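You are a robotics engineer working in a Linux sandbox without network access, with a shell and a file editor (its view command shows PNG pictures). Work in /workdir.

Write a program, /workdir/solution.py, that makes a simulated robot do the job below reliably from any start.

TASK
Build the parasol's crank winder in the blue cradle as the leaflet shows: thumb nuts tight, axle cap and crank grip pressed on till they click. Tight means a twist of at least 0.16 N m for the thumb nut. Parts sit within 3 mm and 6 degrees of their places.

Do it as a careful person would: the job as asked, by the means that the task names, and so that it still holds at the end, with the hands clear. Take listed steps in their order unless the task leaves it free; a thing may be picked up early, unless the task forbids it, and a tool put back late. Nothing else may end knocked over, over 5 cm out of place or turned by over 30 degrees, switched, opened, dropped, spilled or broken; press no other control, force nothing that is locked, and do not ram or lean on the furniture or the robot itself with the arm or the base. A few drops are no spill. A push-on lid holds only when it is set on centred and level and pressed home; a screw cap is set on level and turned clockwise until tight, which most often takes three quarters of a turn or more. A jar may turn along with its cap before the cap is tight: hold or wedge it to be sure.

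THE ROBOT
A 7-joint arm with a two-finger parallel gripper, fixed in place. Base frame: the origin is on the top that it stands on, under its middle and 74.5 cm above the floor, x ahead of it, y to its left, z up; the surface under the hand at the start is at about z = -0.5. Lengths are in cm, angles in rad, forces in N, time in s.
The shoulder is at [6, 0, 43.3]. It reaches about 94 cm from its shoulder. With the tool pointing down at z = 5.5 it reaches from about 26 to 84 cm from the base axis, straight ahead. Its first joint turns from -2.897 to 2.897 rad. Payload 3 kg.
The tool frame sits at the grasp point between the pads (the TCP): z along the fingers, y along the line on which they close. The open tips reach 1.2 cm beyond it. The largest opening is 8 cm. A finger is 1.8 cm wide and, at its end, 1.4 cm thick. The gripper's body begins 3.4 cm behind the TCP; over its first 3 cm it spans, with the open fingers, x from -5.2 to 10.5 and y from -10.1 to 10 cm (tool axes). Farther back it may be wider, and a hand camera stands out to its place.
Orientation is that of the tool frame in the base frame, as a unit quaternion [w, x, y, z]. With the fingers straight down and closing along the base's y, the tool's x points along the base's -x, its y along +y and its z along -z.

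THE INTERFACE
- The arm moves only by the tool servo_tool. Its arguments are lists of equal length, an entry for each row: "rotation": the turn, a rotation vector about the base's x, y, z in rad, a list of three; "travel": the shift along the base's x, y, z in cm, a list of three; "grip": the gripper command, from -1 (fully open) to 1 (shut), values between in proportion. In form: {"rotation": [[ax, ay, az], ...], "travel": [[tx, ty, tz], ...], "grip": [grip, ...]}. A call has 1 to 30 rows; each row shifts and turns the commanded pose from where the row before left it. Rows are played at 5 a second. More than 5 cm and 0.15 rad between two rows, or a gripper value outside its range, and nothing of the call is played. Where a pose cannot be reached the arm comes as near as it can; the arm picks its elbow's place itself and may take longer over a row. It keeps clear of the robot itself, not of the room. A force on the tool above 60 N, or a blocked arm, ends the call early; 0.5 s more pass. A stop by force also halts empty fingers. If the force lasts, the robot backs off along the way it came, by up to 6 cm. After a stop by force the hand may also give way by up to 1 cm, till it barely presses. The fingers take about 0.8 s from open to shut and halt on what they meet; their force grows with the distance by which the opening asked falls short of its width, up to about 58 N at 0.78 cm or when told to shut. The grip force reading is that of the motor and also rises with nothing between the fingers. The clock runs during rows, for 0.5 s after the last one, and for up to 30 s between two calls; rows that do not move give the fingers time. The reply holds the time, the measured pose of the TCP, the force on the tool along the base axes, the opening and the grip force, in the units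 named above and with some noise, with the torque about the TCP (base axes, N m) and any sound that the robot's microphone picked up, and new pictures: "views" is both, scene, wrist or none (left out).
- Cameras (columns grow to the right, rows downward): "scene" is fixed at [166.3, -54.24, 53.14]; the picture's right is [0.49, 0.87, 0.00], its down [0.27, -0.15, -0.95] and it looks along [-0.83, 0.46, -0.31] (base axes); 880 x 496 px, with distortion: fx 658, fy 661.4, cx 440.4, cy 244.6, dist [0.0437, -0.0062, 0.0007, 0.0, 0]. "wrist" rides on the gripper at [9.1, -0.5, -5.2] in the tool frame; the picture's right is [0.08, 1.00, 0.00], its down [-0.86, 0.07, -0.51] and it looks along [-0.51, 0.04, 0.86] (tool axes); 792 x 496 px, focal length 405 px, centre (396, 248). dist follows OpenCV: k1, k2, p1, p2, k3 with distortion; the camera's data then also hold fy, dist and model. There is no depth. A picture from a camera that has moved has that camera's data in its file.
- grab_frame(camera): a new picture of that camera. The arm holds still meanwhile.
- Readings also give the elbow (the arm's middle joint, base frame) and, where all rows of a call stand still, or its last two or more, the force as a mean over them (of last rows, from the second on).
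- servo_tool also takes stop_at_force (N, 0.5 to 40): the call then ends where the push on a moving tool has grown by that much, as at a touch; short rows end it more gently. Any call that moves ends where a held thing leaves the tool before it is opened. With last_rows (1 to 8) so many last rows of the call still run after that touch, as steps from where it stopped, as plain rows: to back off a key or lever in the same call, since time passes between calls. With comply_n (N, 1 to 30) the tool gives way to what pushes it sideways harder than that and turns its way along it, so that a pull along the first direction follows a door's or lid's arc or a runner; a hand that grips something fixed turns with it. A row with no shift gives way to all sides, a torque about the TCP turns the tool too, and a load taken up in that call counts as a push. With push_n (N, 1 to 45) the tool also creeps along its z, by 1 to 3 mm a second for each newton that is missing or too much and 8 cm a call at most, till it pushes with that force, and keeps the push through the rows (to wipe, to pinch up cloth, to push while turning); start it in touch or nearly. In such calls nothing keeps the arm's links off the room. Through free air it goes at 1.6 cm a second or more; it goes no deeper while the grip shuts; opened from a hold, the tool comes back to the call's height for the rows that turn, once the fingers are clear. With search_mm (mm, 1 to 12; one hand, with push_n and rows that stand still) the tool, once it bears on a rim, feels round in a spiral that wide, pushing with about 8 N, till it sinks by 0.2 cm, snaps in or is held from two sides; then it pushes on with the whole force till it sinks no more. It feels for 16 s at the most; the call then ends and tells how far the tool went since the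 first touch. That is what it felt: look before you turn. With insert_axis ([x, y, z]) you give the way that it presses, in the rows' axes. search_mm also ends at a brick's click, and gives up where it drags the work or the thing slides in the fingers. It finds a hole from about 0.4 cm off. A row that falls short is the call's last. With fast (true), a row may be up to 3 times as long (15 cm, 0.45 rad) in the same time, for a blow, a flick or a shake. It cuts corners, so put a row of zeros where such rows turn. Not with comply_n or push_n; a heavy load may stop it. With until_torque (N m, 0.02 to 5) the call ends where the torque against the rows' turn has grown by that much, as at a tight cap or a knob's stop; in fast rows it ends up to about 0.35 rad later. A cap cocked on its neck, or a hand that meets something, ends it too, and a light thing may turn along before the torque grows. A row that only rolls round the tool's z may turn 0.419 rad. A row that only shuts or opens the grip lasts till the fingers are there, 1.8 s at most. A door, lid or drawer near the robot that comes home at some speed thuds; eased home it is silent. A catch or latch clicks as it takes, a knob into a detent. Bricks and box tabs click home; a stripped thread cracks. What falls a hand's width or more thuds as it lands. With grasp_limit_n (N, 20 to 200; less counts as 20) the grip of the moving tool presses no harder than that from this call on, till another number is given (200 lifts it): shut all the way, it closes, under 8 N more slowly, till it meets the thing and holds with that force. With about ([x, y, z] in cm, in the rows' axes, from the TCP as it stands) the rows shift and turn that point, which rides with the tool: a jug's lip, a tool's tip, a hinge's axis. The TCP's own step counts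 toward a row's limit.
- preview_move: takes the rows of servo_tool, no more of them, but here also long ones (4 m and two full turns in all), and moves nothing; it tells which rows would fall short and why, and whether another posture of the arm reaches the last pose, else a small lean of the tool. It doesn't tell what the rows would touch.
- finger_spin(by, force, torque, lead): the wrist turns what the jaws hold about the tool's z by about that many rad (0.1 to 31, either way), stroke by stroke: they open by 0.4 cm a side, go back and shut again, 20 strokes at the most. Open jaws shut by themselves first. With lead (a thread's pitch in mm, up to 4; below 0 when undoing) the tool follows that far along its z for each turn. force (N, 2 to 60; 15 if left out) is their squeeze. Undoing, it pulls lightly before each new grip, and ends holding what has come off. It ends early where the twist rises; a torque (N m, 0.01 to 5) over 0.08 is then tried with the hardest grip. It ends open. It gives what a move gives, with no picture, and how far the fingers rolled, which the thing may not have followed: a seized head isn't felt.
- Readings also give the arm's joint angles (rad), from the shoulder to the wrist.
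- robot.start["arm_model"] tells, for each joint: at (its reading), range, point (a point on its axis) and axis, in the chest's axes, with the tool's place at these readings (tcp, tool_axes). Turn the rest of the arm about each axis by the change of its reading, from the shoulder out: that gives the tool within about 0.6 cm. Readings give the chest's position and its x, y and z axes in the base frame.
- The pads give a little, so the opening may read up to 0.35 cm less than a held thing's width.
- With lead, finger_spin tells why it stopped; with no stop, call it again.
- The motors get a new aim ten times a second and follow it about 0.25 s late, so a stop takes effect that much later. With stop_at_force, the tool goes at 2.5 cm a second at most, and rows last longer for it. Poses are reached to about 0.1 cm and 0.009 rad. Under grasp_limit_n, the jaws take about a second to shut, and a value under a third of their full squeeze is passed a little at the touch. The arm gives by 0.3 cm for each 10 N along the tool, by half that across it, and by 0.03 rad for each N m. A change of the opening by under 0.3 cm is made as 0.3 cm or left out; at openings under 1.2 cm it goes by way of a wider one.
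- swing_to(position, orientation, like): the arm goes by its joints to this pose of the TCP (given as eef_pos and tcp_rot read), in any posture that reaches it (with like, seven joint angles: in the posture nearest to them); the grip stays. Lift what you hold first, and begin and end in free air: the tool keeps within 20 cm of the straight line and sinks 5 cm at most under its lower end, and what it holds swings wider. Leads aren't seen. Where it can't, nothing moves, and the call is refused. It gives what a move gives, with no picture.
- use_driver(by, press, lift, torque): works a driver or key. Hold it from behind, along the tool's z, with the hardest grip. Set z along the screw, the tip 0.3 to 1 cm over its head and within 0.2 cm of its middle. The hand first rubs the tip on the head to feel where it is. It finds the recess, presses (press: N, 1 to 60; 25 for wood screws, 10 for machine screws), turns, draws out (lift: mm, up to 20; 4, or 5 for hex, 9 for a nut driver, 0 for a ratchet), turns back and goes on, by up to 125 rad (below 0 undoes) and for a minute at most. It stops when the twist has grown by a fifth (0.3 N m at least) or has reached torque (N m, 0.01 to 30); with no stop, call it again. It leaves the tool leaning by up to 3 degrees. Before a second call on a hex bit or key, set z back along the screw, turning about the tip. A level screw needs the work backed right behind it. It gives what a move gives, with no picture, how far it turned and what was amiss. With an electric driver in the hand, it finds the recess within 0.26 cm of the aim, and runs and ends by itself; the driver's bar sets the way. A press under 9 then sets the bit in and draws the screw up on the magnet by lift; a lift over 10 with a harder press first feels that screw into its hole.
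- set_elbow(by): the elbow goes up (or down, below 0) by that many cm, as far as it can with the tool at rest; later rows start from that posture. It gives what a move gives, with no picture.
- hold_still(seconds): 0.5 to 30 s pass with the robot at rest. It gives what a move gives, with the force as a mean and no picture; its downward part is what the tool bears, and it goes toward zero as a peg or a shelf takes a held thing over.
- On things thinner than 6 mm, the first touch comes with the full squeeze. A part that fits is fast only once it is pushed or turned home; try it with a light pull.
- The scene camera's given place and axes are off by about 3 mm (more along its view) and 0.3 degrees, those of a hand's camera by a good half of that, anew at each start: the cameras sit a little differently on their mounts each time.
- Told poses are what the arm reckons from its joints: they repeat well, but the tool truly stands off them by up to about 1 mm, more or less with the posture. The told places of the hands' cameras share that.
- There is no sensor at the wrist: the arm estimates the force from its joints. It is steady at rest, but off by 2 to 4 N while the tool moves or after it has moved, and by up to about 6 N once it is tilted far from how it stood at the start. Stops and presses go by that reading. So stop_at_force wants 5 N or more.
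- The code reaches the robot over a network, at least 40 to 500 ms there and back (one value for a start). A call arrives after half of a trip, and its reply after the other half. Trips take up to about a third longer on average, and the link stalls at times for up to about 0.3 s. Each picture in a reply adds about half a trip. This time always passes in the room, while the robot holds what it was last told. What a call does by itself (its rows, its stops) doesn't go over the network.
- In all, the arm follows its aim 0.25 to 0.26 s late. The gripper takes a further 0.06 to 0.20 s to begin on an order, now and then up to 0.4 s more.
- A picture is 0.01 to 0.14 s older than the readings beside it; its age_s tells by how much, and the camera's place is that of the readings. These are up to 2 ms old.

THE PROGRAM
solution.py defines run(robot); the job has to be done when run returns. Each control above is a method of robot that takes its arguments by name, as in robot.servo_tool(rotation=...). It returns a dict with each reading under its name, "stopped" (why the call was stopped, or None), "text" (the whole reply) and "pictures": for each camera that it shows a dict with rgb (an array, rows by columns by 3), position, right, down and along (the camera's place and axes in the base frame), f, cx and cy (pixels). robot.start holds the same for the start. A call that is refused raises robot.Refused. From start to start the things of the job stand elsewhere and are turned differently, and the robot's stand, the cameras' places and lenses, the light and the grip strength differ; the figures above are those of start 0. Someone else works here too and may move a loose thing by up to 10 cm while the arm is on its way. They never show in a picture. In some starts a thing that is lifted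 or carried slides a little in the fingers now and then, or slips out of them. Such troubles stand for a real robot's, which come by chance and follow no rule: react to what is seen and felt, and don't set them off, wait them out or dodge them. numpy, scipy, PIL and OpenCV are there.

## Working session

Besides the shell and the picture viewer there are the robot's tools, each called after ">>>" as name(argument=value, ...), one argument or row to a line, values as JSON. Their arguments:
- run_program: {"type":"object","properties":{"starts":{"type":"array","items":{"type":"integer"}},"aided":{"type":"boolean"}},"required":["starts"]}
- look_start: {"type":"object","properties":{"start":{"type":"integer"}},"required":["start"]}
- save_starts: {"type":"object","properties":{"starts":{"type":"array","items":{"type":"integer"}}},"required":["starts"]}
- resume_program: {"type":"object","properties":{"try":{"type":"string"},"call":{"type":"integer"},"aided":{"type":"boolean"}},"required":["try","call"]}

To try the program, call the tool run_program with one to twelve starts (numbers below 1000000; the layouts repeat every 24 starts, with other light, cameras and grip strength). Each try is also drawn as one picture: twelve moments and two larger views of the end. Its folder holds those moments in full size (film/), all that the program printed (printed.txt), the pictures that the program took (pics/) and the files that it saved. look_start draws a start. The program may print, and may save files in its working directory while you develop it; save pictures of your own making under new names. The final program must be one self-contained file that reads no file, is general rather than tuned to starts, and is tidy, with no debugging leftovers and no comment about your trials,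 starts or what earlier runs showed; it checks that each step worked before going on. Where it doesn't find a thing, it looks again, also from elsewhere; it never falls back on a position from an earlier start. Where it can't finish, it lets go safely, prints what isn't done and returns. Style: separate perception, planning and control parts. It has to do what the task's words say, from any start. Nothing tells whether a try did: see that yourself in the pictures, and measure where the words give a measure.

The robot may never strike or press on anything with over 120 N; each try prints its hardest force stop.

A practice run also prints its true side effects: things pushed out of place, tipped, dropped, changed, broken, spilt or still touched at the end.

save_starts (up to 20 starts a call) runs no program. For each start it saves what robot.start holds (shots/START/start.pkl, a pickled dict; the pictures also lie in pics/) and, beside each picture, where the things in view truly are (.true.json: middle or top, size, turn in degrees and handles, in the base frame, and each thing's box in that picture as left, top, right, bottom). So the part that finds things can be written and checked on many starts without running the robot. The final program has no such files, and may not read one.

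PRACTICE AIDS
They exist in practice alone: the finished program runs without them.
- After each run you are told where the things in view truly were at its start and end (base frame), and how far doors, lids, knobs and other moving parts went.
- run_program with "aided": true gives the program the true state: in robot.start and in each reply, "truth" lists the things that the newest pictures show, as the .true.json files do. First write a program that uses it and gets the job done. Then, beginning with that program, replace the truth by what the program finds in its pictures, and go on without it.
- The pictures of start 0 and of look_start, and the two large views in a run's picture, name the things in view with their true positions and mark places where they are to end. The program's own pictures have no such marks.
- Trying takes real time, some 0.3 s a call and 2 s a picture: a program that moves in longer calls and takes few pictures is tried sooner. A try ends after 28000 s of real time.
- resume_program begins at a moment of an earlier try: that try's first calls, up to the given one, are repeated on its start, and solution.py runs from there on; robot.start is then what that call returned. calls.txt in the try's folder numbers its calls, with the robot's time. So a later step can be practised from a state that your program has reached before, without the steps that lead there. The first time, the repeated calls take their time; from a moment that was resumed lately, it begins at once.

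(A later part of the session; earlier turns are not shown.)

```bash
cd /workdir && cat src/h_job.py
```

```text
# ======================================================================================
# The job: looking about
# ======================================================================================

SEARCH_ORDER = (HOOD, CASE, BLOCK, BUSH, CAP, PAWL, SPOOL, GRIP, NUT, RATCHET, CRANK, AXLE)


class Scout:
    """Moves the hand about the table without touching anything, and keeps the scene up to date."""

    def __init__(self, robot):
        self.arm, self.planner, self.scene = Arm(robot), GraspPlanner(robot.start), Scene()
        self.places = []  # there is table between these points
        self.last_seen = None  # where a thing was that has since gone missing
        self._relief = None, None

    def relief(self, but=()):
        bodies = self.scene.bodies(but)
        if self._relief[0] != bodies:
            self._relief = bodies, Relief(self.scene.table, bodies)
        return self._relief[1]

    def go(self, goal):
        """Takes the tool to a pose by a clear route, slowly where that is tight; gives whether there was one."""
        arm, planner, relief, hull = self.arm, self.planner, self.relief(), self.arm.hull
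        low = planner.low_routes(arm.aim, goal, relief, hull, arm.held(arm.held.shape.bulk)) if arm.held else ()
        high = planner.routes(arm.aim, goal, relief, hull)
        for route in itertools.chain(itertools.islice(low, 3), itertools.islice(high, 10)):
            if arm.reaches(route):
                tight = relief.clearance(np.array([pose(hull) for pose in [arm.aim, *route]])) < 1
                for gently, leg in itertools.groupby(zip(tight[:-1] | tight[1:], route), key=lambda pair: pair[0]):
                    arm.move([pose for _, pose in leg], gently)
                self.keep_posture()
                return True
        return False

    def in_free_air(self):
        return self.relief().clearance(self.arm.pose(self.arm.hull) + 8 * cone(-UP, 50 * DEG)[:, None]).min() > 0

    def keep_posture(self):
        """Keeps the elbow up, as the routes are planned for, where there is room to do so."""
        arm = self.arm
        if arm.twisted and self.relief().clearance(arm.pose(arm.hull) - 3 * UP) > 0:
            arm.raise_elbow()
            if arm.twisted and self.in_free_air():
                bearing, _, _, turn = self.planner.kinematics.unroll(arm.aim)[:4]
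                arm.untwist(bearing, np.pi - turn)

    def creep_up(self):
        """Raises the hand bit by bit, as far as the joints let it each time, till the posture can be mended."""
        arm = self.arm
        for _ in range(30):
            if self.in_free_air() or arm.pose.t[2] > self.scene.table + 25:
                break
            arm.follow([arm.pose.shifted(2 * UP)], stop_at_force=14)
        self.keep_posture()

    def travel(self, goal):
        self.travel_to_any([goal])

    def travel_to_any(self, goals):
        """Takes the tool to the first of these poses that a route leads to; gives that pose."""
        for k, goal in enumerate(goals):
            if self.go(goal) or (k == 0 and self.withdraw() and self.go(goal)):
                return goal
        raise Trouble("no clear route was found")

    def withdraw(self):
        """Lifts the hand well clear of everything; gives whether it got there."""
        kinematics = self.planner.kinematics
        bearing = kinematics.polar(self.arm.aim.t)[0]
        rests = [kinematics.roll_up([bearing, radius, self.scene.table + height, np.pi, 0, 0])
                 for height in (30, 18) for radius in (40, 32, 50)]
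        if not self.arm.cramped and any(map(self.go, rests)):
            return True
        self.creep_up()
        return any(map(self.go, rests))

    def look_at(self, point, distance, avoid=(), side=None, **wishes):
        """A wrist picture of a point, or None if there is no place to take it from."""
        arm = self.arm
        side = np.arctan2(arm.aim.R[1, 0], arm.aim.R[0, 0]) if side is None else side
        poses = self.planner.viewpoints(point, distance, arm.camera, self.relief(), arm.hull, side, avoid, **wishes)
        return arm.look() if any(self.go(pose) for pose in itertools.islice(poses, 8)) else None

    def look_around(self, point, distance, count, views=(), **wishes):
        """Adds pictures of a point from other sides to those given, until there are `count`."""
        views = list(views)
        for _ in range(count - len(views)):
            view = self.look_at(point, distance, [view.pose.t for view in views], **wishes)
            views += [view] if view else []
        return views

    def look_closely(self, body):
        """Pictures of a thing from two sides, with the fingers wide open."""
        self.arm.width = FULL_OPENING
        return self.look_around(body.middle, 12 + 1.2 * body.radius, 2, lowest=6)

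    def overview(self):
        """Finds the cradle and the leaflet from high above; gives the pictures taken."""
        arm, scene, kinematics = self.arm, self.scene, self.planner.kinematics
        afar = arm.look_from_afar()
        hints = [kinematics.polar(pose.t) for pose, _, _ in blue_patches(afar, scene.table + PLATE_TOP)]
        for bearing in [b for b, radius in hints if 25 < radius < 80] + [0, 0.9, -0.9, 1.8, -1.8]:
            poses = [kinematics.roll_up([bearing + 0.3 * k, 36, 42, np.pi + 0.25 * k, 0, 0]) for k in (-1, 0, 1)]
            views = [arm.look() for pose in poses if self.go(pose)]
            if views:
                seat_camera(views, sideways=True)
                cradle = find_cradle(views, scene.table)
                leaflet = cradle and find_leaflet([*views, afar], cradle)
                if leaflet:
                    scene.cradle, scene.leaflet = cradle, leaflet
                    return views
        raise Trouble("the cradle and the leaflet were not found")

    def circle_cradle(self):
        """Looks at the cradle from close by and from all round; gives the pictures."""
        scene = self.scene
        bearing = self.planner.kinematics.polar(scene.cradle.middle)[0]
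        stations = ((90, 22, 35), (135, 30, 15), (180, 22, 35), (270, 22, 35), (360, 22, 35))
        views = [self.look_at(scene.cradle.middle, distance, side=bearing + side * DEG, lowest=14, slant=slant * DEG)
                 for side, distance, slant in stations]
        views = [view for view in views if view]
        scene.cradle = find_cradle(views, TABLE_GUESS) or scene.cradle
        scene.leaflet = refine_leaflet(scene.leaflet, views)
        return views

    def measure_cradle(self, views):
        """Fixes the cradle's exact place, with its y axis toward the leaflet, and the camera's seat."""
        scene = self.scene
        cradle = calibrate(scene.cradle, views)
        note("cradle", 1.0, cradle.pose.t, cradle.scale, pp(self.arm.mount.error))
        flipped = cradle.pose.R[:, 0] @ scene.leaflet.pose.R[:, 0] < 0
        scene.cradle = cradle.moved_to(cradle.pose @ Pose.at(yaw=np.pi * flipped))
        scene.leaflet = refine_leaflet(scene.leaflet, views)

    def possible(self, points):
        """Which points a part could lie at: on the table, at whose back the leaflet stands, and in reach."""
        leaflet = self.scene.leaflet
        radius = np.linalg.norm((points - self.planner.kinematics.shoulder)[..., :2], axis=-1)
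        across, depth, _ = np.moveaxis(leaflet.pose.inv(points), -1, 0)
        on_table = (depth < 15) & (depth > -58) & (np.abs(across) < 60)
        off_leaflet = (depth < -1) | (np.abs(across) > LEAFLET.high[0] * leaflet.scale + 1)
        off_platform = ((points < Relief.PLATFORM.low) | (points > Relief.PLATFORM.high))[..., :2].any(-1)
        return (radius < 92) & on_table & off_leaflet & off_platform

    def scan(self, centre, reach, sample):
        """Pictures that between them show the table round a point; `sample` is any wrist picture."""
        marks = np.arange(-reach, reach + 1, 3.0)
        points = np.array([(centre[0] + x, centre[1] + y, self.scene.table) for x in marks for y in marks
                           if np.hypot(x, y) <= reach])
        points = points[self.possible(points) & (self.relief().clearance(points[:, None] + 2.5 * UP) > 0)]
        poses = self.planner.tour(points, sample, self.relief(), self.arm.hull, self.arm.aim)
        return [self.arm.look() for pose in poses if self.go(pose)]

    def missing(self):
        """The shapes of which fewer are known than the job has."""
        wanted = [BLOCK] + [step.shape for step in STEPS]
        known = [body.shape for body in self.scene.bodies() + self.arm.load]
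        return [shape for shape in SEARCH_ORDER for _ in range(wanted.count(shape) - known.count(shape))]

    def search(self, views, centre, reach, kind=Search):
        """Adds the missing things that these views show; gives whether all are known now."""
        scene = self.scene
        search = kind(views, scene, centre, reach, self.possible)
        for shape in self.missing():
            stands = [Body(AXLE, block.pose.shifted(BLOCK_FLOOR * block.scale), block.scale)
                      for block in scene.loose if block.shape is BLOCK and shape is AXLE]
            fit = None if any(map(scene.admits, stands)) else search.find(shape)
            note("search", kind.__name__, nm(shape), fit and (fit.score, pp(fit.body.pose)) or len(stands) or None)
            scene.loose += [fit.body] if fit else filter(scene.admits, stands)
        return not self.missing()

    def survey(self):
        """Finds the cradle and all the parts round it."""
        views = self.overview()
        views += self.circle_cradle()
        centre = self.scene.cradle.middle
        views += self.scan(centre, 50, views[0])
        self.measure_cradle(views)
        if not self.search(views, centre, 60):
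            views += self.scan(centre, 70, views[0])
            if not self.search(views, centre, 80):
                self.search(views, centre, 14, FallenSearch)
        self.places = self.scene.table_outline()
        return True

    def seek(self):
        """Looks for what is missing: round the place where it was last seen, then farther and farther off."""
        centre = self.scene.cradle.middle
        near, self.last_seen = centre if self.last_seen is None else np.r_[self.last_seen[:2], centre[2]], None
        if not self.missing():
            return
        self.arm.width = FULL_OPENING
        views = self.look_around(near, 27, 3, lowest=14)
        if views and (self.search(views, near, 25) or self.search(views, near, 14, FallenSearch)):
            return
        views += [self.arm.look()]
        views += self.scan(near, 30, views[-1])
        if self.search(views, near, 40):
            return
        if self.search(self.look_around(centre, 22, 4, lowest=12) or views, centre, 14, FallenSearch):
            return
        if not self.search(views + self.scan(centre, 70, views[-1]), centre, 80):
            self.scene.mirages = []

    def forget(self, *bodies):
        for body in bodies:
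            note("forget", nm(body.shape))
            self.scene.loose.remove(body)
            self.last_seen = body.middle

    def notice_moves(self, view):
        """Forgets the loose things that a picture should show but doesn't."""
        for body in list(self.scene.loose):
            others = self.scene.around(body)
            shown = view.shows(body(body.shape.bulk), [*others, *view.blockers]).mean()
            if (shown > 0.8 and view.pixel_size(body.middle) < 0.09 and paint_share(body, [view], others) < 0.1
                    and Fit(body, [view], LYING, others).support < 0.35):
                self.forget(body)

    def locate(self, shape):
        """A loose part, measured from close by, and the pictures that show it."""
        scene = self.scene
        if self.last_seen is not None or all(body.shape is not shape for body in scene.loose):
            self.seek()
        body = next((body for body in reversed(scene.loose) if body.shape is shape), None)
        if not body:
            raise Trouble("it was not found")
        views = self.look_closely(body)
        block = next((b for b in scene.loose if b.shape is BLOCK and flat_distance(b.middle, body.middle) < 1), None)
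        if views and block and shape is AXLE:
            block = scene.replace(block, measure(block, views, scene.around(block)).body)
            fit, least, doubted = measure_axle(block, views, scene.around(body)), 0.22, [block, body]
        else:
            fit, doubted = views and measure(body, views, scene.around(body)), [body]
            least = 0.27 if shape.paint == "pale" else 0.33
        note("measure", *(fit and (fit.score, fit.support, "moved", (fit.body.middle - body.middle).round(2), "tilt", fit.body.tilt / DEG, "low", fit.body.lowest - scene.table)))
        if not fit or fit.score < least:
            self.forget(*doubted)
            scene.mirages.append(body)
            raise Trouble("it is not where it was seen")
        body = scene.replace(body, fit.body)
        for view in views:
            self.notice_moves(view)
        if self.last_seen is not None:
            raise Trouble("something near it has moved")
        return body, views

    def refresh(self, shape, views):
        """Measures a part of the winder, or the cradle, anew."""
        body = self.scene.fixed(shape)
        play = dict(turn=0.02 * len(views), tilt=0.02) if shape is CRANK else dict(turn=0.005)
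        freedom = leeway(shift=0.04 * len(views), height=0.02 * len(views), **play)
        options = dict(others=self.scene.around(body), tolerances=(4, 3, 2, 1.2, 0.8, 0.6))
        fit = Fit(body, views, freedom, **options)
        if shape is CRANK and (len(views) > 1 or fit.support < 0.35):
            swung = [body.moved_to(body.pose.turned(UP * turn * DEG)) for turn in range(-15, 16, 3)]
            fit = best_fit(swung, views, freedom, **options)
        note("  host", nm(shape), fit.support, fit.count, pp(body.pose.inv @ fit.body.pose))
        if fit.support > 0.35:
            self.scene.replace(body, fit.body)
```

```bash
cd /workdir && cat src/i_build.py
```

```text
# ======================================================================================
# The job: building
# ======================================================================================

NUT_PITCH = 0.1
NUT_TORQUE_WANTED, NUT_TORQUE_LEAST = 0.22, 0.18
SWING_ALLOWED = 2.5 * DEG
TRIES = 14


class Builder(Scout):
    """Fits the parts one by one, checks each, and tries again where something went wrong."""

    def __init__(self, robot):
        super().__init__(robot)
        self.bad_grasps = []  # tool poses at which taking a part has failed

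    def step_for(self, shape):
        return next(step for step in STEPS[len(self.scene.built):] if step.shape is shape)

    def seat(self, step):
        """Where the step's part is to stand: straight below the top of its guide."""
        host = self.scene.fixed(step.host) or Body(step.host, self.seat(self.step_for(step.host)), self.scene.scale)
        return Pose.at(*host(step.seat + step.entry * UP), host.pose.yaw).shifted(-step.entry * host.scale * UP)

    def sits(self, step, body, short=0.0):
        """Whether a part is on its guide, and no more than `short` above its seat."""
        off, folds = self.seat(step).inv @ body.pose, body.shape.folds
        turn = wrap(off.yaw, 2 * np.pi / folds) if folds else 0
        play = 3 * DEG if body.shape in (SPOOL, RATCHET) else 0
        threaded = off.t[2] < step.entry - 0.45  # so low that it can only be round its guide
        return (np.hypot(*off.t[:2]) < (0.45 if threaded else 0.25) and -0.4 < off.t[2] < short * body.scale + 0.27
                and body.tilt < (5.5 + 8 * short) * DEG and abs(turn) < 4 * DEG + play)

    def choose(self, body, options):
        """The first grasp and goal that the robot's own check finds in reach, or None."""
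        kinematics = self.planner.kinematics

        def in_reach(tool):
            return self.arm.reaches(kinematics.blend([kinematics.unroll(self.arm.aim), kinematics.unroll(tool)]))

        def untried(tool):
            return all(np.linalg.norm(tool.step_to(bad)) > 0.4 for bad in self.bad_grasps)

        options = ((grasp, goal) for grasp, goal in options if untried(body.pose @ grasp.hold))
        for grasp, goal in itertools.islice(options, 20):
            if not in_reach(body.pose @ grasp.hold):
                self.bad_grasps.append(body.pose @ grasp.hold)
            elif in_reach(goal @ grasp.hold):
                return grasp, goal
        return None

    def take(self, body, grasp, views):
        """Looks once more from right above the part, then shuts the fingers on it."""
        arm, scene = self.arm, self.scene
        arm.width = grasp.opening
        self.bad_grasps.append(body.pose @ grasp.hold)
        self.travel(hover_over(body.pose @ grasp.hold, body))
        view = arm.look()
        self.notice_moves(view)
        if self.last_seen is not None:
            self.bad_grasps.pop()
            raise Trouble("something has moved")
        body = scene.replace(body, Fit(body, [view, view, *views], LYING, scene.around(body)).body)
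        tool = body.pose @ grasp.hold
        arm.move([tool @ Pose.at(z=-0.4)], gently=True)
        arm.settle(tool @ Pose.at(z=-0.4), within=0.07, tries=2)
        arm.feel(tool, 7)
        opening = arm.set_width(0)
        note("closed", opening, "want", grasp.width, pp(tool.inv @ arm.pose))
        if not grasp.width - 0.5 < opening < grasp.width + 0.25:
            arm.set_width(grasp.opening)
            arm.move([hover_over(tool, body)], gently=True)
            raise Trouble("the fingers did not get a proper hold")
        self.bad_grasps.pop()
        scene.loose.remove(body)
        scene.mirages = [body] if body.shape is AXLE else []
        arm.clicked = False
        arm.held = body.moved_to(grasp.hold.inv.shifted(arm.pose.inv(tool.t) * (1, 0, 1)))
        if body.shape is AXLE and 2 * DEG < body.tilt < UPRIGHT:  # it would bind in its block
            arm.move([tool.turned(turn_between(body.pose.axis, UP), about=body(AXLE_PIVOT))], gently=True)

    def release(self):
        """Opens the fingers and draws them back; gives the part."""
        arm, body = self.arm, self.arm.load[0]
        self.scene.loose.append(body)
        arm.held = None
        arm.set_width(arm.opening + 0.9)
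        arm.follow([hover_over(arm.aim, body)], stride=1.0)
        return body

    def ways_aside(self, body, grasps):
        """Grasps, each with a free place on the table for the part, best first."""
        step, ground, relief = self.step_for(body.shape), np.array(self.places), self.relief([body])
        return self.planner.settings_down(step, body, self.seat(step), grasps, ground, relief)

    def put_down(self, tools):
        """Sets the held part on the table, at the first of these tool poses that can be got to."""
        tool = self.travel_to_any(tool.shifted(1.3 * UP) for tool in tools)
        self.arm.feel(tool.shifted(-1.6 * UP), 8)
        note("down", (self.arm.pose.t - tool.t + 1.3 * UP).round(2))
        self.release()

    def put_aside(self, body, views):
        """Moves or turns a part so that it is easier to take."""
        plan = self.choose(body, self.ways_aside(body, self.planner.any_grasps(body, self.relief([body]))))
        if not plan:
            self.scene.loose.sort(key=lambda other: other is not body)  # so that its twin is tried next
            raise Trouble("the fingers can't get at it")
        grasp, goal = plan
        note("aside", pp(grasp.hold), "tilt", angle_between((body.pose @ grasp.hold).axis, -UP) / DEG, pp(goal))
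        self.take(body, grasp, views)
        self.put_down([goal @ grasp.hold])

    def clear_cradle(self):
        """Gives whether no part lies against the cradle, where the winder would bar the way to it; else moves one."""
        self.empty_hand()
        if not any(map(self.scene.against_cradle, self.scene.loose)):
            return True
        self.scene.loose.sort(key=self.scene.against_cradle)
        self.put_aside(*self.locate(self.scene.loose[-1].shape))
        return False

    def empty_hand(self):
        """After a mishap: sets down what is still held, or remembers where it was lost."""
        arm = self.arm
        if arm.held and arm.set_width(0) < arm.EMPTY:
            self.last_seen, arm.held = arm.pose.t, None
        for body in arm.load:
            grasp = Grasp(arm.held.pose.inv, arm.opening, 0, 0)
            handy = (goal @ grasp.hold for _, goal in self.ways_aside(body, [grasp]))
            anyhow = self.planner.lettings_go(body, arm.hull, np.array(self.places), self.relief())
            self.put_down(itertools.islice(itertools.chain(handy, anyhow), 12))

    def line_up(self, step, turn):
        """Brings the held part just over its guide, by a picture of both; gives the tool's pose at the seat."""
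        arm, entry = self.arm, step.entry * self.scene.scale

        def seated():
            return self.seat(step) @ Pose.at(yaw=turn) @ arm.held.pose.inv

        for _ in range(3):
            self.travel(seated().shifted(UP * (entry + SLIDE + 0.8)))
            view, expected = arm.look(), seated()
            fit = measure_held(arm.load[0], view, self.scene.built)
            note("held", fit.support, fit.count, pp(arm.pose.inv @ fit.body.pose @ arm.held.pose.inv))
            if fit.support < 0.2:
                break
            arm.held, view.blockers[1] = fit.body.moved_to(arm.pose.inv @ fit.body.pose), fit.body
            self.refresh(step.host, [view])
            if np.linalg.norm(expected.step_to(seated()), axis=1) @ (1, 3) < 0.5:
                arm.settle(seated().shifted(UP * (entry + 0.3)))
                return seated()
        raise Trouble("it keeps shifting in the fingers")

    def insert(self, step, goal):
        """Lowers the held part along its guide as far as it goes by a light push."""
        arm, scale = self.arm, self.scene.scale
        turn = goal.yaw - self.seat(step).yaw
        for twist in np.array([0, 0, 15, -15, 30] if step.shape in (SPOOL, RATCHET, CRANK) else [0, 0]) * DEG:
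            tool = self.line_up(step, turn + twist)
            drop = self.planner.drop(step, tool, self.relief(), arm.opening)
            bottom, enough = tool.shifted(UP * (drop or -0.5)), tool.t[2] + drop + step.short * scale + 0.28
            arm.feel(bottom, 10)
            note("lowered", (arm.pose.t - tool.t).round(2), "drop", drop, arm.clicked)
            if arm.pose.t[2] > enough:
                if step.host is not CRANK or arm.pose.t[2] > tool.t[2] + step.entry * scale - 0.4:
                    arm.feel_for_hole()
                note("searched", (arm.pose.t - tool.t).round(2))
                arm.feel(Pose(tool.R, [*arm.aim.t[:2], bottom.t[2]]), 25)
                note("pushed", (arm.pose.t - tool.t).round(2), arm.clicked)
            if arm.pose.t[2] <= enough:
                if twist:
                    axle = self.seat(step).t
                    arm.move([arm.aim.turned(-UP * angle, axle) for angle in (twist + np.sign(twist) * 5 * DEG, twist)])
                return
        raise Trouble("it does not go on")

    def screw(self, step, nut):
        """Runs a nut down its stud and tightens it."""
        arm, kinematics, seat = self.arm, self.planner.kinematics, self.seat(step)
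        arm.width, pitch, gap = 2.2 * nut.scale + 0.75, NUT_PITCH * nut.scale, max(nut.pose.t[2] - seat.t[2], 0)
        poses = [kinematics.roll_up([*kinematics.polar(seat.t), seat.t[2] + 1.45, turn, 0, 0])
                 for turn in kinematics.mid_turn - np.arange(-5.5, 6) * arm.ROLL]
        clear = self.planner.assess(poses, self.relief([nut]), hand_points(arm.width))[1] > 0
        stroke = max(np.split(np.flatnonzero(clear), np.flatnonzero(np.diff(np.flatnonzero(clear)) > 1) + 1), key=len)
        if len(stroke) < 8:
            raise Trouble("there is no room to turn it")
        start, advance = poses[stroke[0]].shifted(UP * gap), pitch * (len(stroke) - 1) * arm.ROLL / (2 * np.pi)
        self.travel(hover_over(start, nut))
        arm.move([start], gently=True)
        arm.settle(start, within=0.05, tries=2)
        twirls = int(min(gap, step.short * nut.scale) / advance) + 1
        for _ in range(twirls):
            arm.twirl(len(stroke) - 1, gap / twirls)
        note("twirled", gap, len(stroke))
        nut, borne = self.scene.replace(nut, nut.moved_to(seat)), [0.0]
        while len(borne) < 12 and max(borne) < NUT_TORQUE_WANTED:
            borne.append(arm.tighten(NUT_TORQUE_WANTED))
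        arm.follow([hover_over(arm.aim, nut)], stride=1.0)
        if max(borne) < NUT_TORQUE_LEAST:
            raise Trouble("it has not come tight")
        print(f"{step.name}: it is tight, at {max(borne):.2f} N m")
        return nut

    def press(self, step, body):
        """Presses a part home with the fingertips."""
        arm, top = self.arm, self.seat(step).t + UP * (body.shape.high[2] * body.scale + 1.2)
        tools = [Pose(pointing_down(yaw * DEG), top) for yaw in range(0, 360, 15)]
        width = 2.05 * body.scale if body.shape is BUSH else 0  # on the rim of a bush, else on the middle
        tool = min(tools, key=lambda tool: self.planner.rate([tool], self.relief([body]), width)
                   + 0.05 * np.linalg.norm(arm.aim.step_to(tool)[1]))
        self.travel(tool.shifted(UP * (step.entry + 0.7)))
        arm.set_width(width)
        arm.move([tool.shifted(UP * max(step.short + 0.4, body.pose.t[2] - self.seat(step).t[2] + 0.3))], gently=True)
        arm.settle(arm.aim, within=0.05, tries=3)
        arm.feel(tool, 6)
        arm.push_down(tool.t[2] if body.shape is BUSH else -np.inf)
        note("press", (arm.pose.t - tool.t).round(2), arm.clicked or body.shape is BUSH)
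        arm.follow([tool.shifted(UP * (step.entry + 0.5))], stride=1.0)

    def click_on(self, step, body):
        """Presses a part till it has clicked, a few times if need be."""
        for _ in range(3):
            if not self.arm.clicked:
                self.press(step, body)
        print(f"{step.name}:", "it has clicked" if self.arm.clicked else "no click was heard")

    def on_guide(self, step, body, views):
        """The best fit of a part at any height on its guide."""
        guesses = [body.moved_to(self.seat(step).shifted(UP * z)) for z in np.arange(0, step.entry + 0.2, 0.2)]
        return pin_down(guesses, views, 0.3, self.scene.around(body), leeway(height=0.3, tilt=0.03))

    def seek(self):
        """Looks for what is missing, and first whether the part whose turn it is has ended up on its guide."""
        step = STEPS[len(self.scene.built)]
        body = Body(step.shape, self.seat(step), self.scene.scale)
        if step.shape in self.missing() and (self.last_seen is None or flat_distance(self.last_seen, body.middle) < 8):
            views = self.look_closely(body)
            fit = views and self.on_guide(step, body, views)
            note("guide", fit and (fit.score, fit.support, pp(body.pose.inv @ fit.body.pose)))
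            if fit and fit.support > 0.45 and fit.score > 0.33:
                self.scene.loose.append(fit.body)
        super().seek()

    def check(self, step, body):
        """Looks at a fitted part from two sides, and counts it as built if it sits."""
        scene, views = self.scene, self.look_closely(body)
        if not views:
            raise Trouble("it can't be seen from close by")
        self.refresh(step.host, views)
        if step.shape is CAP:
            self.refresh(CRANK, views)
        seat, fit = self.seat(step), self.on_guide(step, body, views)
        home = Fit(body.moved_to(seat), views, leeway(shift=0.05, height=0.05, turn=0.02), scene.around(body))
        note("check", home.score, home.support, pp(seat.inv @ home.body.pose), "free", fit.score, pp(seat.inv @ fit.body.pose))
        if fit.support < home.support + 0.05 or fit.score < 0.2:
            fit = home
        body = scene.replace(body, fit.body)
        if fit.score < 0.28 or not self.sits(step, body, step.short * (1 if self.arm.clicked else 0.15)):
            raise Trouble("it does not sit in its place")
        scene.loose.remove(body)
        scene.built.append(body if body.shape is CRANK else body.moved_to(Pose.at(*body.pose.t, body.pose.yaw)))

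    def straighten_crank(self):
        """Gives whether the crank lies along the case; if not, turns it back by its grip."""
        arm, scene = self.arm, self.scene
        crank, grip = scene.fixed(CRANK), scene.fixed(GRIP)
        swing = wrap(crank.pose.yaw - scene.fixed(CASE).pose.yaw)
        note("swing", swing / DEG)
        grasps = self.planner.grasps(grip, self.relief([grip]), holds(grip, scene.table, STEPS[-1].pinches[0].on(grip)))
        if abs(swing) < SWING_ALLOWED or not grasps:
            return abs(swing) < SWING_ALLOWED
        tool, arm.width = grip.pose @ grasps[0].hold, grasps[0].opening
        self.travel(hover_over(tool, grip))
        arm.move([tool], gently=True)
        arm.set_width(0)
        arm.follow([tool.turned(-swing * UP, about=crank.pose.t)], stride=0.2)
        arm.set_width(FULL_OPENING)
        arm.follow([hover_over(arm.aim, grip)], stride=1.0)
        scene.replace(grip, grip.moved_to(grip.pose.turned(-swing * UP, about=crank.pose.t)))
        self.refresh(CRANK, self.look_around(crank.middle, 16, 2))
        return False

    def attempt(self, step):
        """Fits a part if it can be taken straight to its seat, else makes it easier to take; gives whether it is on."""
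        self.empty_hand()
        if self.arm.twisted:
            self.withdraw()
        body, views = self.locate(step.shape)
        if not self.sits(step, body, step.short):
            plan = self.choose(body, self.planner.fittings(step, body, self.seat(step), self.relief([body])))
            if not plan:
                self.put_aside(body, views)
                return False
            grasp, goal = plan
            note("direct", pp(grasp.hold), "tilt", angle_between((body.pose @ grasp.hold).axis, -UP) / DEG, pp(goal))
            self.take(body, grasp, views)
            self.insert(step, goal)
            if step.shape in (BUSH, CAP):
                self.arm.feel(self.arm.aim.shifted(-2 * UP), 16)
            body = self.release()
        if step.shape is NUT:
            body = self.screw(step, body)
        elif step.shape is BUSH:
            self.press(step, body)
        elif step.short:
            self.click_on(step, body)
        self.check(step, body)
        return True

    def persist(self, name, attempt, *arguments):
        """Repeats an attempt until it tells that it is done."""
        for _ in range(TRIES):
            note("=====", name, self.places and dump(self))
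            try:
                if attempt(*arguments):
                    return
            except (Trouble, self.arm.robot.Refused) as trouble:
                print(f"{name}: {trouble}")
        raise Trouble(f"gave up on the {name}")

    def build(self):
        self.persist("survey", self.survey)
        with contextlib.suppress(Trouble):
            self.persist("clearing of the cradle", self.clear_cradle)
        for step in STEPS[len(self.scene.built):]:
            self.arm.clicked = False
            self.persist(step.name, self.attempt, step)
        self.persist("crank's turn", self.straighten_crank)

    def leave(self):
        """Sets down whatever is still held, and draws the hand back."""
        self.empty_hand()
        return self.withdraw()


def run(robot):
    builder = Builder(robot)
    try:
        builder.build()
        print("The winder is built.")
    except Exception as trouble:  # whatever went wrong, the hand is to end empty and clear
        print(f"Stopped: {trouble}. Not fitted:", [step.name for step in STEPS[len(builder.scene.built):]])
    with contextlib.suppress(Trouble):
        builder.persist("withdrawal", builder.leave)
```

>>> run_program(
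  starts=[2412,2413,2415,2417,2419,2422],
)

```text
start 2412: the program ran to its end; ended at 1110 s after 712 calls; force stops 0; side effects: none; picture: runs/054_start2412/film.png
truly, at the start (base frame, cm): green winder case middle [79.9, -36.3, 2.6], turned 55.0 degrees; brass bush middle [38.3, -5.3, -0.2], turned 132.0 degrees; hex axle middle [62.9, -29.2, 3.9], turned 109.0 degrees; cord spool middle [49.1, -7.6, -0.1], turned 19.0 degrees; ratchet wheel middle [46.0, -37.1, -0.2], turned -81.0 degrees; red pawl middle [64.1, -19.2, -0.4], turned -59.0 degrees; green hood middle [29.2, 7.5, 1.7], turned 163.0 degrees; brass bush middle [62.4, -12.4, -0.2], turned 179.0 degrees; crank arm middle [66.1, -50.8, 0.6], turned 59.0 degrees; thumb nut middle [36.7, -10.1, -0.2], turned 3.0 degrees; thumb nut middle [28.5, -15.4, -0.2], turned -34.0 degrees; red axle cap middle [22.6, -24.8, -0.1], turned -108.0 degrees; crank grip middle [56.3, -11.8, 0.2], turned 58.0 degrees; wooden axle block middle [62.9, -29.2, 0.5], turned -35.0 degrees; leaflet middle [66.5, 2.5, 11.8], turned -33.0 degrees
truly, at the end (base frame, cm): green winder case middle [49.8, -19.9, 3.4], turned -42.0 degrees; green hood middle [49.7, -19.9, 4.1], turned -42.0 degrees; brass bush middle [49.3, -19.5, 6.6], turned 143.0 degrees; crank arm middle [51.2, -21.3, 8.8], turned -43.0 degrees; thumb nut middle [45.3, -15.8, 6.4], turned 108.0 degrees; thumb nut middle [54.2, -23.9, 6.4], turned 83.0 degrees; red axle cap middle [49.3, -19.5, 9.3], turned -136.0 degrees; crank grip middle [53.4, -23.3, 10.2], turned -64.0 degrees; wooden axle block middle [62.9, -29.2, 0.5], turned -35.0 degrees; leaflet middle [66.5, 2.5, 11.8], turned -33.0 degrees
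first thumb nut: it is tight, at 0.37 N m
second thumb nut: it is tight, at 0.23 N m
axle cap: it has clicked
crank grip: it has clicked
The winder is built.

start 2413: the program ran to its end; ended at 1250 s after 713 calls; force stops 0; side effects: none; picture: runs/054_start2413/film.png
truly, at the start (base frame, cm): green winder case middle [77.2, 22.0, 3.3], turned 103.0 degrees; brass bush middle [42.4, 36.8, 0.6], turned 34.0 degrees; hex axle middle [58.3, 31.5, 4.7], turned -154.0 degrees; cord spool middle [11.3, 37.6, 0.7], turned -26.0 degrees; ratchet wheel middle [35.6, 8.2, 0.5], turned -167.0 degrees; red pawl middle [44.0, 3.2, 0.4], turned 4.0 degrees; green hood middle [22.6, 28.7, 2.5], turned 104.0 degrees; brass bush middle [54.6, 15.2, 0.6], turned -48.0 degrees; crank arm middle [47.9, 12.5, 0.9], turned 32.0 degrees; thumb nut middle [30.3, 17.1, 0.5], turned 179.0 degrees; thumb nut middle [45.2, 32.3, 0.5], turned 8.0 degrees; red axle cap middle [19.5, 10.8, 0.6], turned 46.0 degrees; crank grip middle [71.4, 42.1, 1.0], turned 138.0 degrees; leaflet middle [37.6, 51.4, 13.7], turned 7.0 degrees
truly, at the end (base frame, cm): green winder case middle [43.7, 22.1, 4.2], turned 7.0 degrees; brass bush middle [43.1, 22.1, 7.4], turned 35.0 degrees; green hood middle [43.6, 22.1, 4.8], turned 6.0 degrees; crank arm middle [45.7, 22.3, 9.5], turned 6.0 degrees; thumb nut middle [37.7, 21.4, 7.2], turned -28.0 degrees; thumb nut middle [49.7, 22.7, 7.2], turned 148.0 degrees; red axle cap middle [43.0, 22.0, 10.1], turned 48.0 degrees; crank grip middle [48.7, 22.6, 10.9], turned -15.0 degrees; wooden axle block middle [58.3, 31.5, 1.2], turned 47.0 degrees; leaflet middle [37.6, 51.4, 13.7], turned 7.0 degrees
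pawl: something has moved
first thumb nut: it is tight, at 0.30 N m
second thumb nut: it is tight, at 0.36 N m
crank arm: it slipped out of the fingers
axle cap: it has clicked
crank grip: it has clicked
The winder is built.

start 2415: the program ran to its end; ended at 1134 s after 714 calls; force stops 0; side effects: none; picture: runs/054_start2415/film.png
truly, at the start (base frame, cm): green winder case middle [2.3, 34.3, 2.8], turned -152.0 degrees; brass bush middle [47.1, 8.5, 0.3], turned 3.0 degrees; hex axle middle [53.8, 20.7, 4.1], turned -72.0 degrees; cord spool middle [40.6, 0.4, 0.4], turned -151.0 degrees; ratchet wheel middle [58.4, 14.2, 0.2], turned -13.0 degrees; red pawl middle [28.8, -1.1, 0.1], turned 158.0 degrees; green hood middle [59.8, 35.1, 2.0], turned 10.0 degrees; brass bush middle [27.7, 9.9, 0.3], turned 26.0 degrees; crank arm middle [65.7, 9.7, 1.0], turned -15.0 degrees; thumb nut middle [72.1, 45.2, 0.2], turned -92.0 degrees; thumb nut middle [54.6, 9.8, 0.2], turned 105.0 degrees; red axle cap middle [23.1, 29.6, 0.3], turned 127.0 degrees; crank grip middle [43.3, 32.3, 0.7], turned 108.0 degrees; wooden axle block middle [53.8, 20.7, 0.9], turned 5.0 degrees; leaflet middle [36.6, 47.0, 12.6], turned 12.0 degrees
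truly, at the end (base frame, cm): green winder case middle [38.0, 18.3, 3.6], turned 8.0 degrees; green hood middle [38.0, 18.3, 4.3], turned 7.0 degrees; brass bush middle [37.4, 18.3, 6.6], turned 80.0 degrees; crank arm middle [39.8, 18.6, 8.6], turned 8.0 degrees; thumb nut middle [43.6, 19.0, 6.4], turned -156.0 degrees; thumb nut middle [32.5, 17.5, 6.4], turned -140.0 degrees; red axle cap middle [37.4, 18.3, 9.1], turned 145.0 degrees; crank grip middle [42.6, 19.0, 9.9], turned -31.0 degrees; wooden axle block middle [53.8, 20.7, 0.9], turned 5.0 degrees; leaflet middle [36.6, 47.0, 12.6], turned 12.0 degrees
first thumb nut: it is tight, at 0.34 N m
second thumb nut: it is tight, at 0.24 N m
axle cap: it has clicked
crank grip: it has clicked
The winder is built.

start 2417: the program ran to its end; ended at 1265 s after 714 calls; force stops 0; side effects: none; picture: runs/054_start2417/film.png
truly, at the start (base frame, cm): green winder case middle [53.1, 61.6, 3.0], turned 174.0 degrees; brass bush middle [25.5, 3.5, 0.6], turned 47.0 degrees; hex axle middle [33.5, 19.9, 4.2], turned 108.0 degrees; cord spool middle [23.0, 33.8, 0.7], turned 134.0 degrees; ratchet wheel middle [42.2, 35.2, 0.5], turned -12.0 degrees; red pawl middle [41.6, 40.0, 0.4], turned 84.0 degrees; green hood middle [43.9, -6.6, 2.2], turned 65.0 degrees; brass bush middle [13.5, 32.5, 0.6], turned -37.0 degrees; crank arm middle [20.2, 15.0, 1.2], turned -31.0 degrees; thumb nut middle [41.8, 45.5, 0.5], turned -142.0 degrees; thumb nut middle [38.0, 29.7, 0.5], turned -53.0 degrees; red axle cap middle [24.2, 40.3, 0.6], turned 108.0 degrees; crank grip middle [21.0, 52.1, 1.0], turned -145.0 degrees
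truly, at the end (base frame, cm): green winder case middle [31.4, 34.6, 3.8], turned -105.0 degrees; brass bush middle [31.5, 35.2, 6.5], turned -24.0 degrees; green hood middle [31.4, 34.7, 4.3], turned -105.0 degrees; crank arm middle [30.9, 33.0, 8.5], turned -107.0 degrees; thumb nut middle [30.0, 29.5, 6.4], turned -62.0 degrees; thumb nut middle [32.8, 39.7, 6.4], turned 121.0 degrees; red axle cap middle [31.5, 35.2, 9.0], turned 93.0 degrees; crank grip middle [30.1, 30.4, 9.7], turned -23.0 degrees; wooden axle block middle [33.5, 19.9, 1.1], turned -80.0 degrees; leaflet middle [56.2, 23.9, 13.8], turned -105.0 degrees
first thumb nut: it is tight, at 0.25 N m
second thumb nut: it is tight, at 0.44 N m
axle cap: it has clicked
crank grip: it has clicked
The winder is built.

start 2419: the program ran to its end; ended at 1270 s after 752 calls; force stops 0; side effects: none; picture: runs/054_start2419/film.png
truly, at the start (base frame, cm): green winder case middle [56.5, -6.0, 2.4], turned -33.0 degrees; brass bush middle [30.5, 2.8, 0.0], turned -44.0 degrees; hex axle middle [67.2, -23.7, 3.6], turned 139.0 degrees; cord spool middle [53.2, 4.3, 0.1], turned -61.0 degrees; ratchet wheel middle [64.0, -43.1, 0.0], turned -173.0 degrees; red pawl middle [48.0, -28.8, -0.1], turned -162.0 degrees; green hood middle [45.2, 11.5, 1.6], turned 137.0 degrees; brass bush middle [38.6, 5.1, 0.0], turned 46.0 degrees; crank arm middle [59.4, -32.2, 0.7], turned -69.0 degrees; thumb nut middle [34.1, -17.7, 0.0], turned 144.0 degrees; thumb nut middle [32.7, -2.7, 0.0], turned 3.0 degrees; red axle cap middle [30.2, 14.1, 0.1], turned -22.0 degrees; crank grip middle [28.5, -6.5, 0.4], turned 22.0 degrees; leaflet middle [72.5, 6.2, 13.0], turned -42.0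 degrees
truly, at the end (base frame, cm): green winder case middle [48.4, -10.9, 3.2], turned -44.0 degrees; brass bush middle [48.0, -10.6, 5.9], turned -93.0 degrees; green hood middle [48.4, -11.0, 3.7], turned -44.0 degrees; crank arm middle [49.7, -12.3, 7.8], turned -44.0 degrees; thumb nut middle [52.1, -14.6, 5.8], turned 70.0 degrees; thumb nut middle [44.6, -7.3, 5.8], turned -58.0 degrees; red axle cap middle [48.0, -10.7, 8.3], turned -56.0 degrees; crank grip middle [51.6, -14.1, 9.0], turned -80.0 degrees; wooden axle block middle [67.2, -23.7, 0.6], turned -53.0 degrees; leaflet middle [72.5, 6.2, 13.0], turned -42.0 degrees
pawl: it slipped out of the fingers
first thumb nut: it is tight, at 0.39 N m
second thumb nut: it is tight, at 0.26 N m
crank arm: it slipped out of the fingers
axle cap: it has clicked
crank grip: it has clicked
The winder is built.

start 2422: the program ran to its end; ended at 1014 s after 668 calls; force stops 0; side effects: none; picture: runs/054_start2422/film.png
truly, at the start (base frame, cm): green winder case middle [71.6, -48.4, 2.3], turned -133.0 degrees; brass bush middle [43.3, -23.0, -0.1], turned -130.0 degrees; hex axle middle [73.0, -23.1, 3.6], turned -9.0 degrees; cord spool middle [53.8, 1.9, 0.0], turned 88.0 degrees; ratchet wheel middle [38.1, 1.4, -0.2], turned 123.0 degrees; red pawl middle [40.4, -32.4, -0.3], turned -49.0 degrees; green hood middle [48.0, -7.2, 1.6], turned -144.0 degrees; brass bush middle [22.3, -15.8, -0.1], turned 84.0 degrees; crank arm middle [44.2, -40.7, 0.5], turned -5.0 degrees; thumb nut middle [29.0, 9.4, -0.2], turned -70.0 degrees; thumb nut middle [35.1, -17.7, -0.2], turned 124.0 degrees; red axle cap middle [50.1, -26.8, -0.1], turned 63.0 degrees; crank grip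 middle [51.9, -33.9, 0.2], turned 59.0 degrees
truly, at the end (base frame, cm): green winder case middle [54.9, -18.6, 3.1], turned -37.0 degrees; green hood middle [54.9, -18.7, 3.7], turned -37.0 degrees; brass bush middle [54.4, -18.3, 6.0], turned 36.0 degrees; crank arm middle [56.5, -19.8, 8.0], turned -36.0 degrees; thumb nut middle [50.5, -15.3, 5.8], turned 15.0 degrees; thumb nut middle [59.2, -21.9, 5.8], turned -159.0 degrees; red axle cap middle [54.5, -18.4, 8.5], turned 21.0 degrees; crank grip middle [58.7, -21.4, 9.2], turned -119.0 degrees; leaflet middle [71.2, 7.0, 13.3], turned -36.0 degrees; wooden axle block middle [73.0, -23.1, 0.4], turned 10.0 degrees
first thumb nut: it is tight, at 0.33 N m
second thumb nut: it is tight, at 0.34 N m
axle cap: it has clicked
crank grip: it has clicked
The winder is built.
```

View /workdir/runs/054_start2419/film.png

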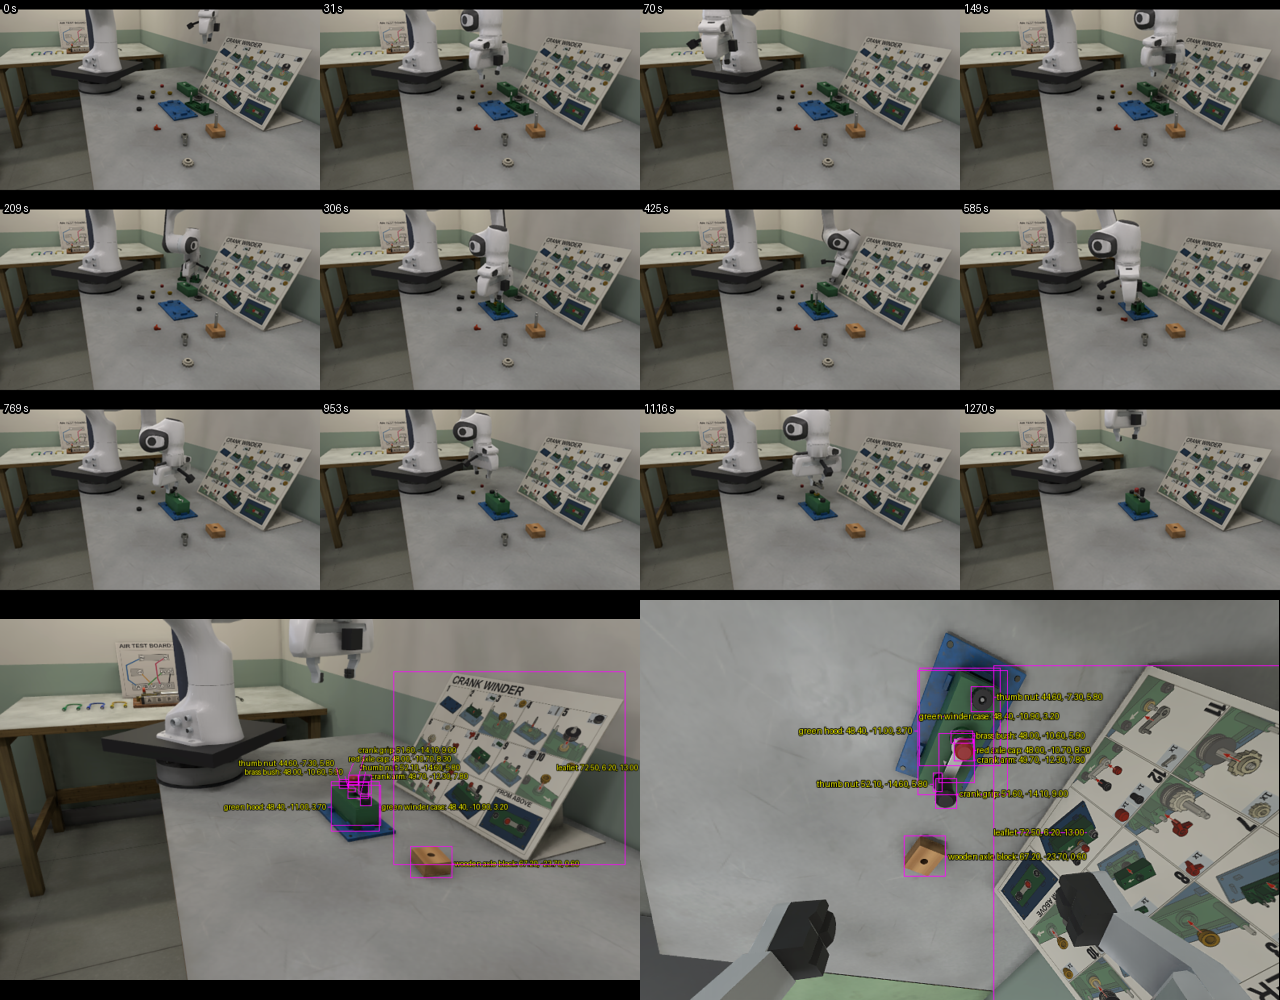

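```bash
cd /workdir; ls runs/054_start2419 runs/054_start2419/film; ls runs/054_start2419/pics | wc -l; grep -n "STEPS = " -A 32 solution.py
```

```text
runs/054_start2419:
calls.txt
film
film.png
pics
printed.txt
solution.py

runs/054_start2419/film:
00_0s.png
01_31s.png
02_70s.png
03_149s.png
04_209s.png
05_306s.png
06_425s.png
07_585s.png
08_769s.png
09_953s.png
10_1116s.png
11_1270s.png
256
1363:STEPS = [
1364-    Step("case", CASE, CRADLE, (0, 0, PLATE_TOP), 1.15, *[Pinch(5.6, (x, 0, 0.2), [90]) for x in (0, -0.7, 0.7, -1.3)]),
1365-    Step("lower bush", BUSH, CASE, (*AXLE_AT, 0.6), 0.8, Pinch(2.5, (0, 0, 0.95)), short=0.7),
1366-    Step("axle", AXLE, CASE, (*AXLE_AT, 0.6), 1.4, Pinch(1.04, (0, 0, 4.6), [0, 60, 120])),
1367-    Step("spool", SPOOL, CASE, (*AXLE_AT, 2.0), 6.8, Pinch(4.0, (0, 0, 0.15))),
1368-    Step("ratchet wheel", RATCHET, CASE, (*AXLE_AT, 3.6), 5.2, Pinch(2.2, (0, 0, 0.78))),
1369-    Step("pawl", PAWL, CASE, (*PAWL_AT, 3.61), 1.15, Pinch(2.75, (0, -0.615, 0.2), [90])),
1370-    Step("hood", HOOD, CASE, (0, 0, 1.4), 7.4, Pinch(5.6, (0, 0, 2.5), [90])),
1371-    Step("first thumb nut", NUT, CASE, (*STUDS_AT[0], 5.4), 1.1, Pinch(2.2, (0, 0, 0.2)), short=0.6),
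1372-    Step("second thumb nut", NUT, CASE, (*STUDS_AT[1], 5.4), 1.1, Pinch(2.2, (0, 0, 0.2)), short=0.6),
1373-    Step("upper bush", BUSH, HOOD, (*AXLE_AT, 4.1), 3.3, Pinch(2.5, (0, 0, 0.95)), short=0.7),
1374-    Step("crank arm", CRANK, HOOD, (*AXLE_AT, 5.5), 1.9, Pinch(2.51, (0, 0, 0.15), [90])),
1375-    Step("axle cap", CAP, HOOD, (*AXLE_AT, 6.5), 0.9, Pinch(2.0, (0, 0, 0.3)), short=0.3),
1376-    Step("crank grip", GRIP, CRANK, (CRANK_THROW, 0, 1.0), 1.8, Pinch(2.38, (0, 0, 1.9)), short=0.3),
1377-]
1378-
1379-
1380-class GraspPlanner(Planner):
1381-    """Chooses how to hold a part so that it can be both taken and put down."""
1382-
1383-    def rate(self, poses, relief, opening):
1384-        """A cost for how tight these tool poses are, in reach and in room; infinite where they can't be taken."""
1385-        slack, clearance = self.assess(poses, relief, hand_points(opening))
1386-        return 2 * (1 - slack.min()) ** 2 + 0.15 / clearance.min() if clearance.min() > 0 else np.inf
1387-
1388-    def grasps(self, body, relief, candidates):
1389-        """Those of these grasps that can take a body where it lies, best first."""
1390-        found = []
1391-        for grasp in candidates:
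1392-            tool = body.pose @ grasp.hold
1393-            for room in (0.7, 0.35):
1394-                cost = self.rate([tool, hover_over(tool, body), tool.shifted(3 * UP)], relief, grasp.width + 2 * room)
1395-                if cost < np.inf:
```

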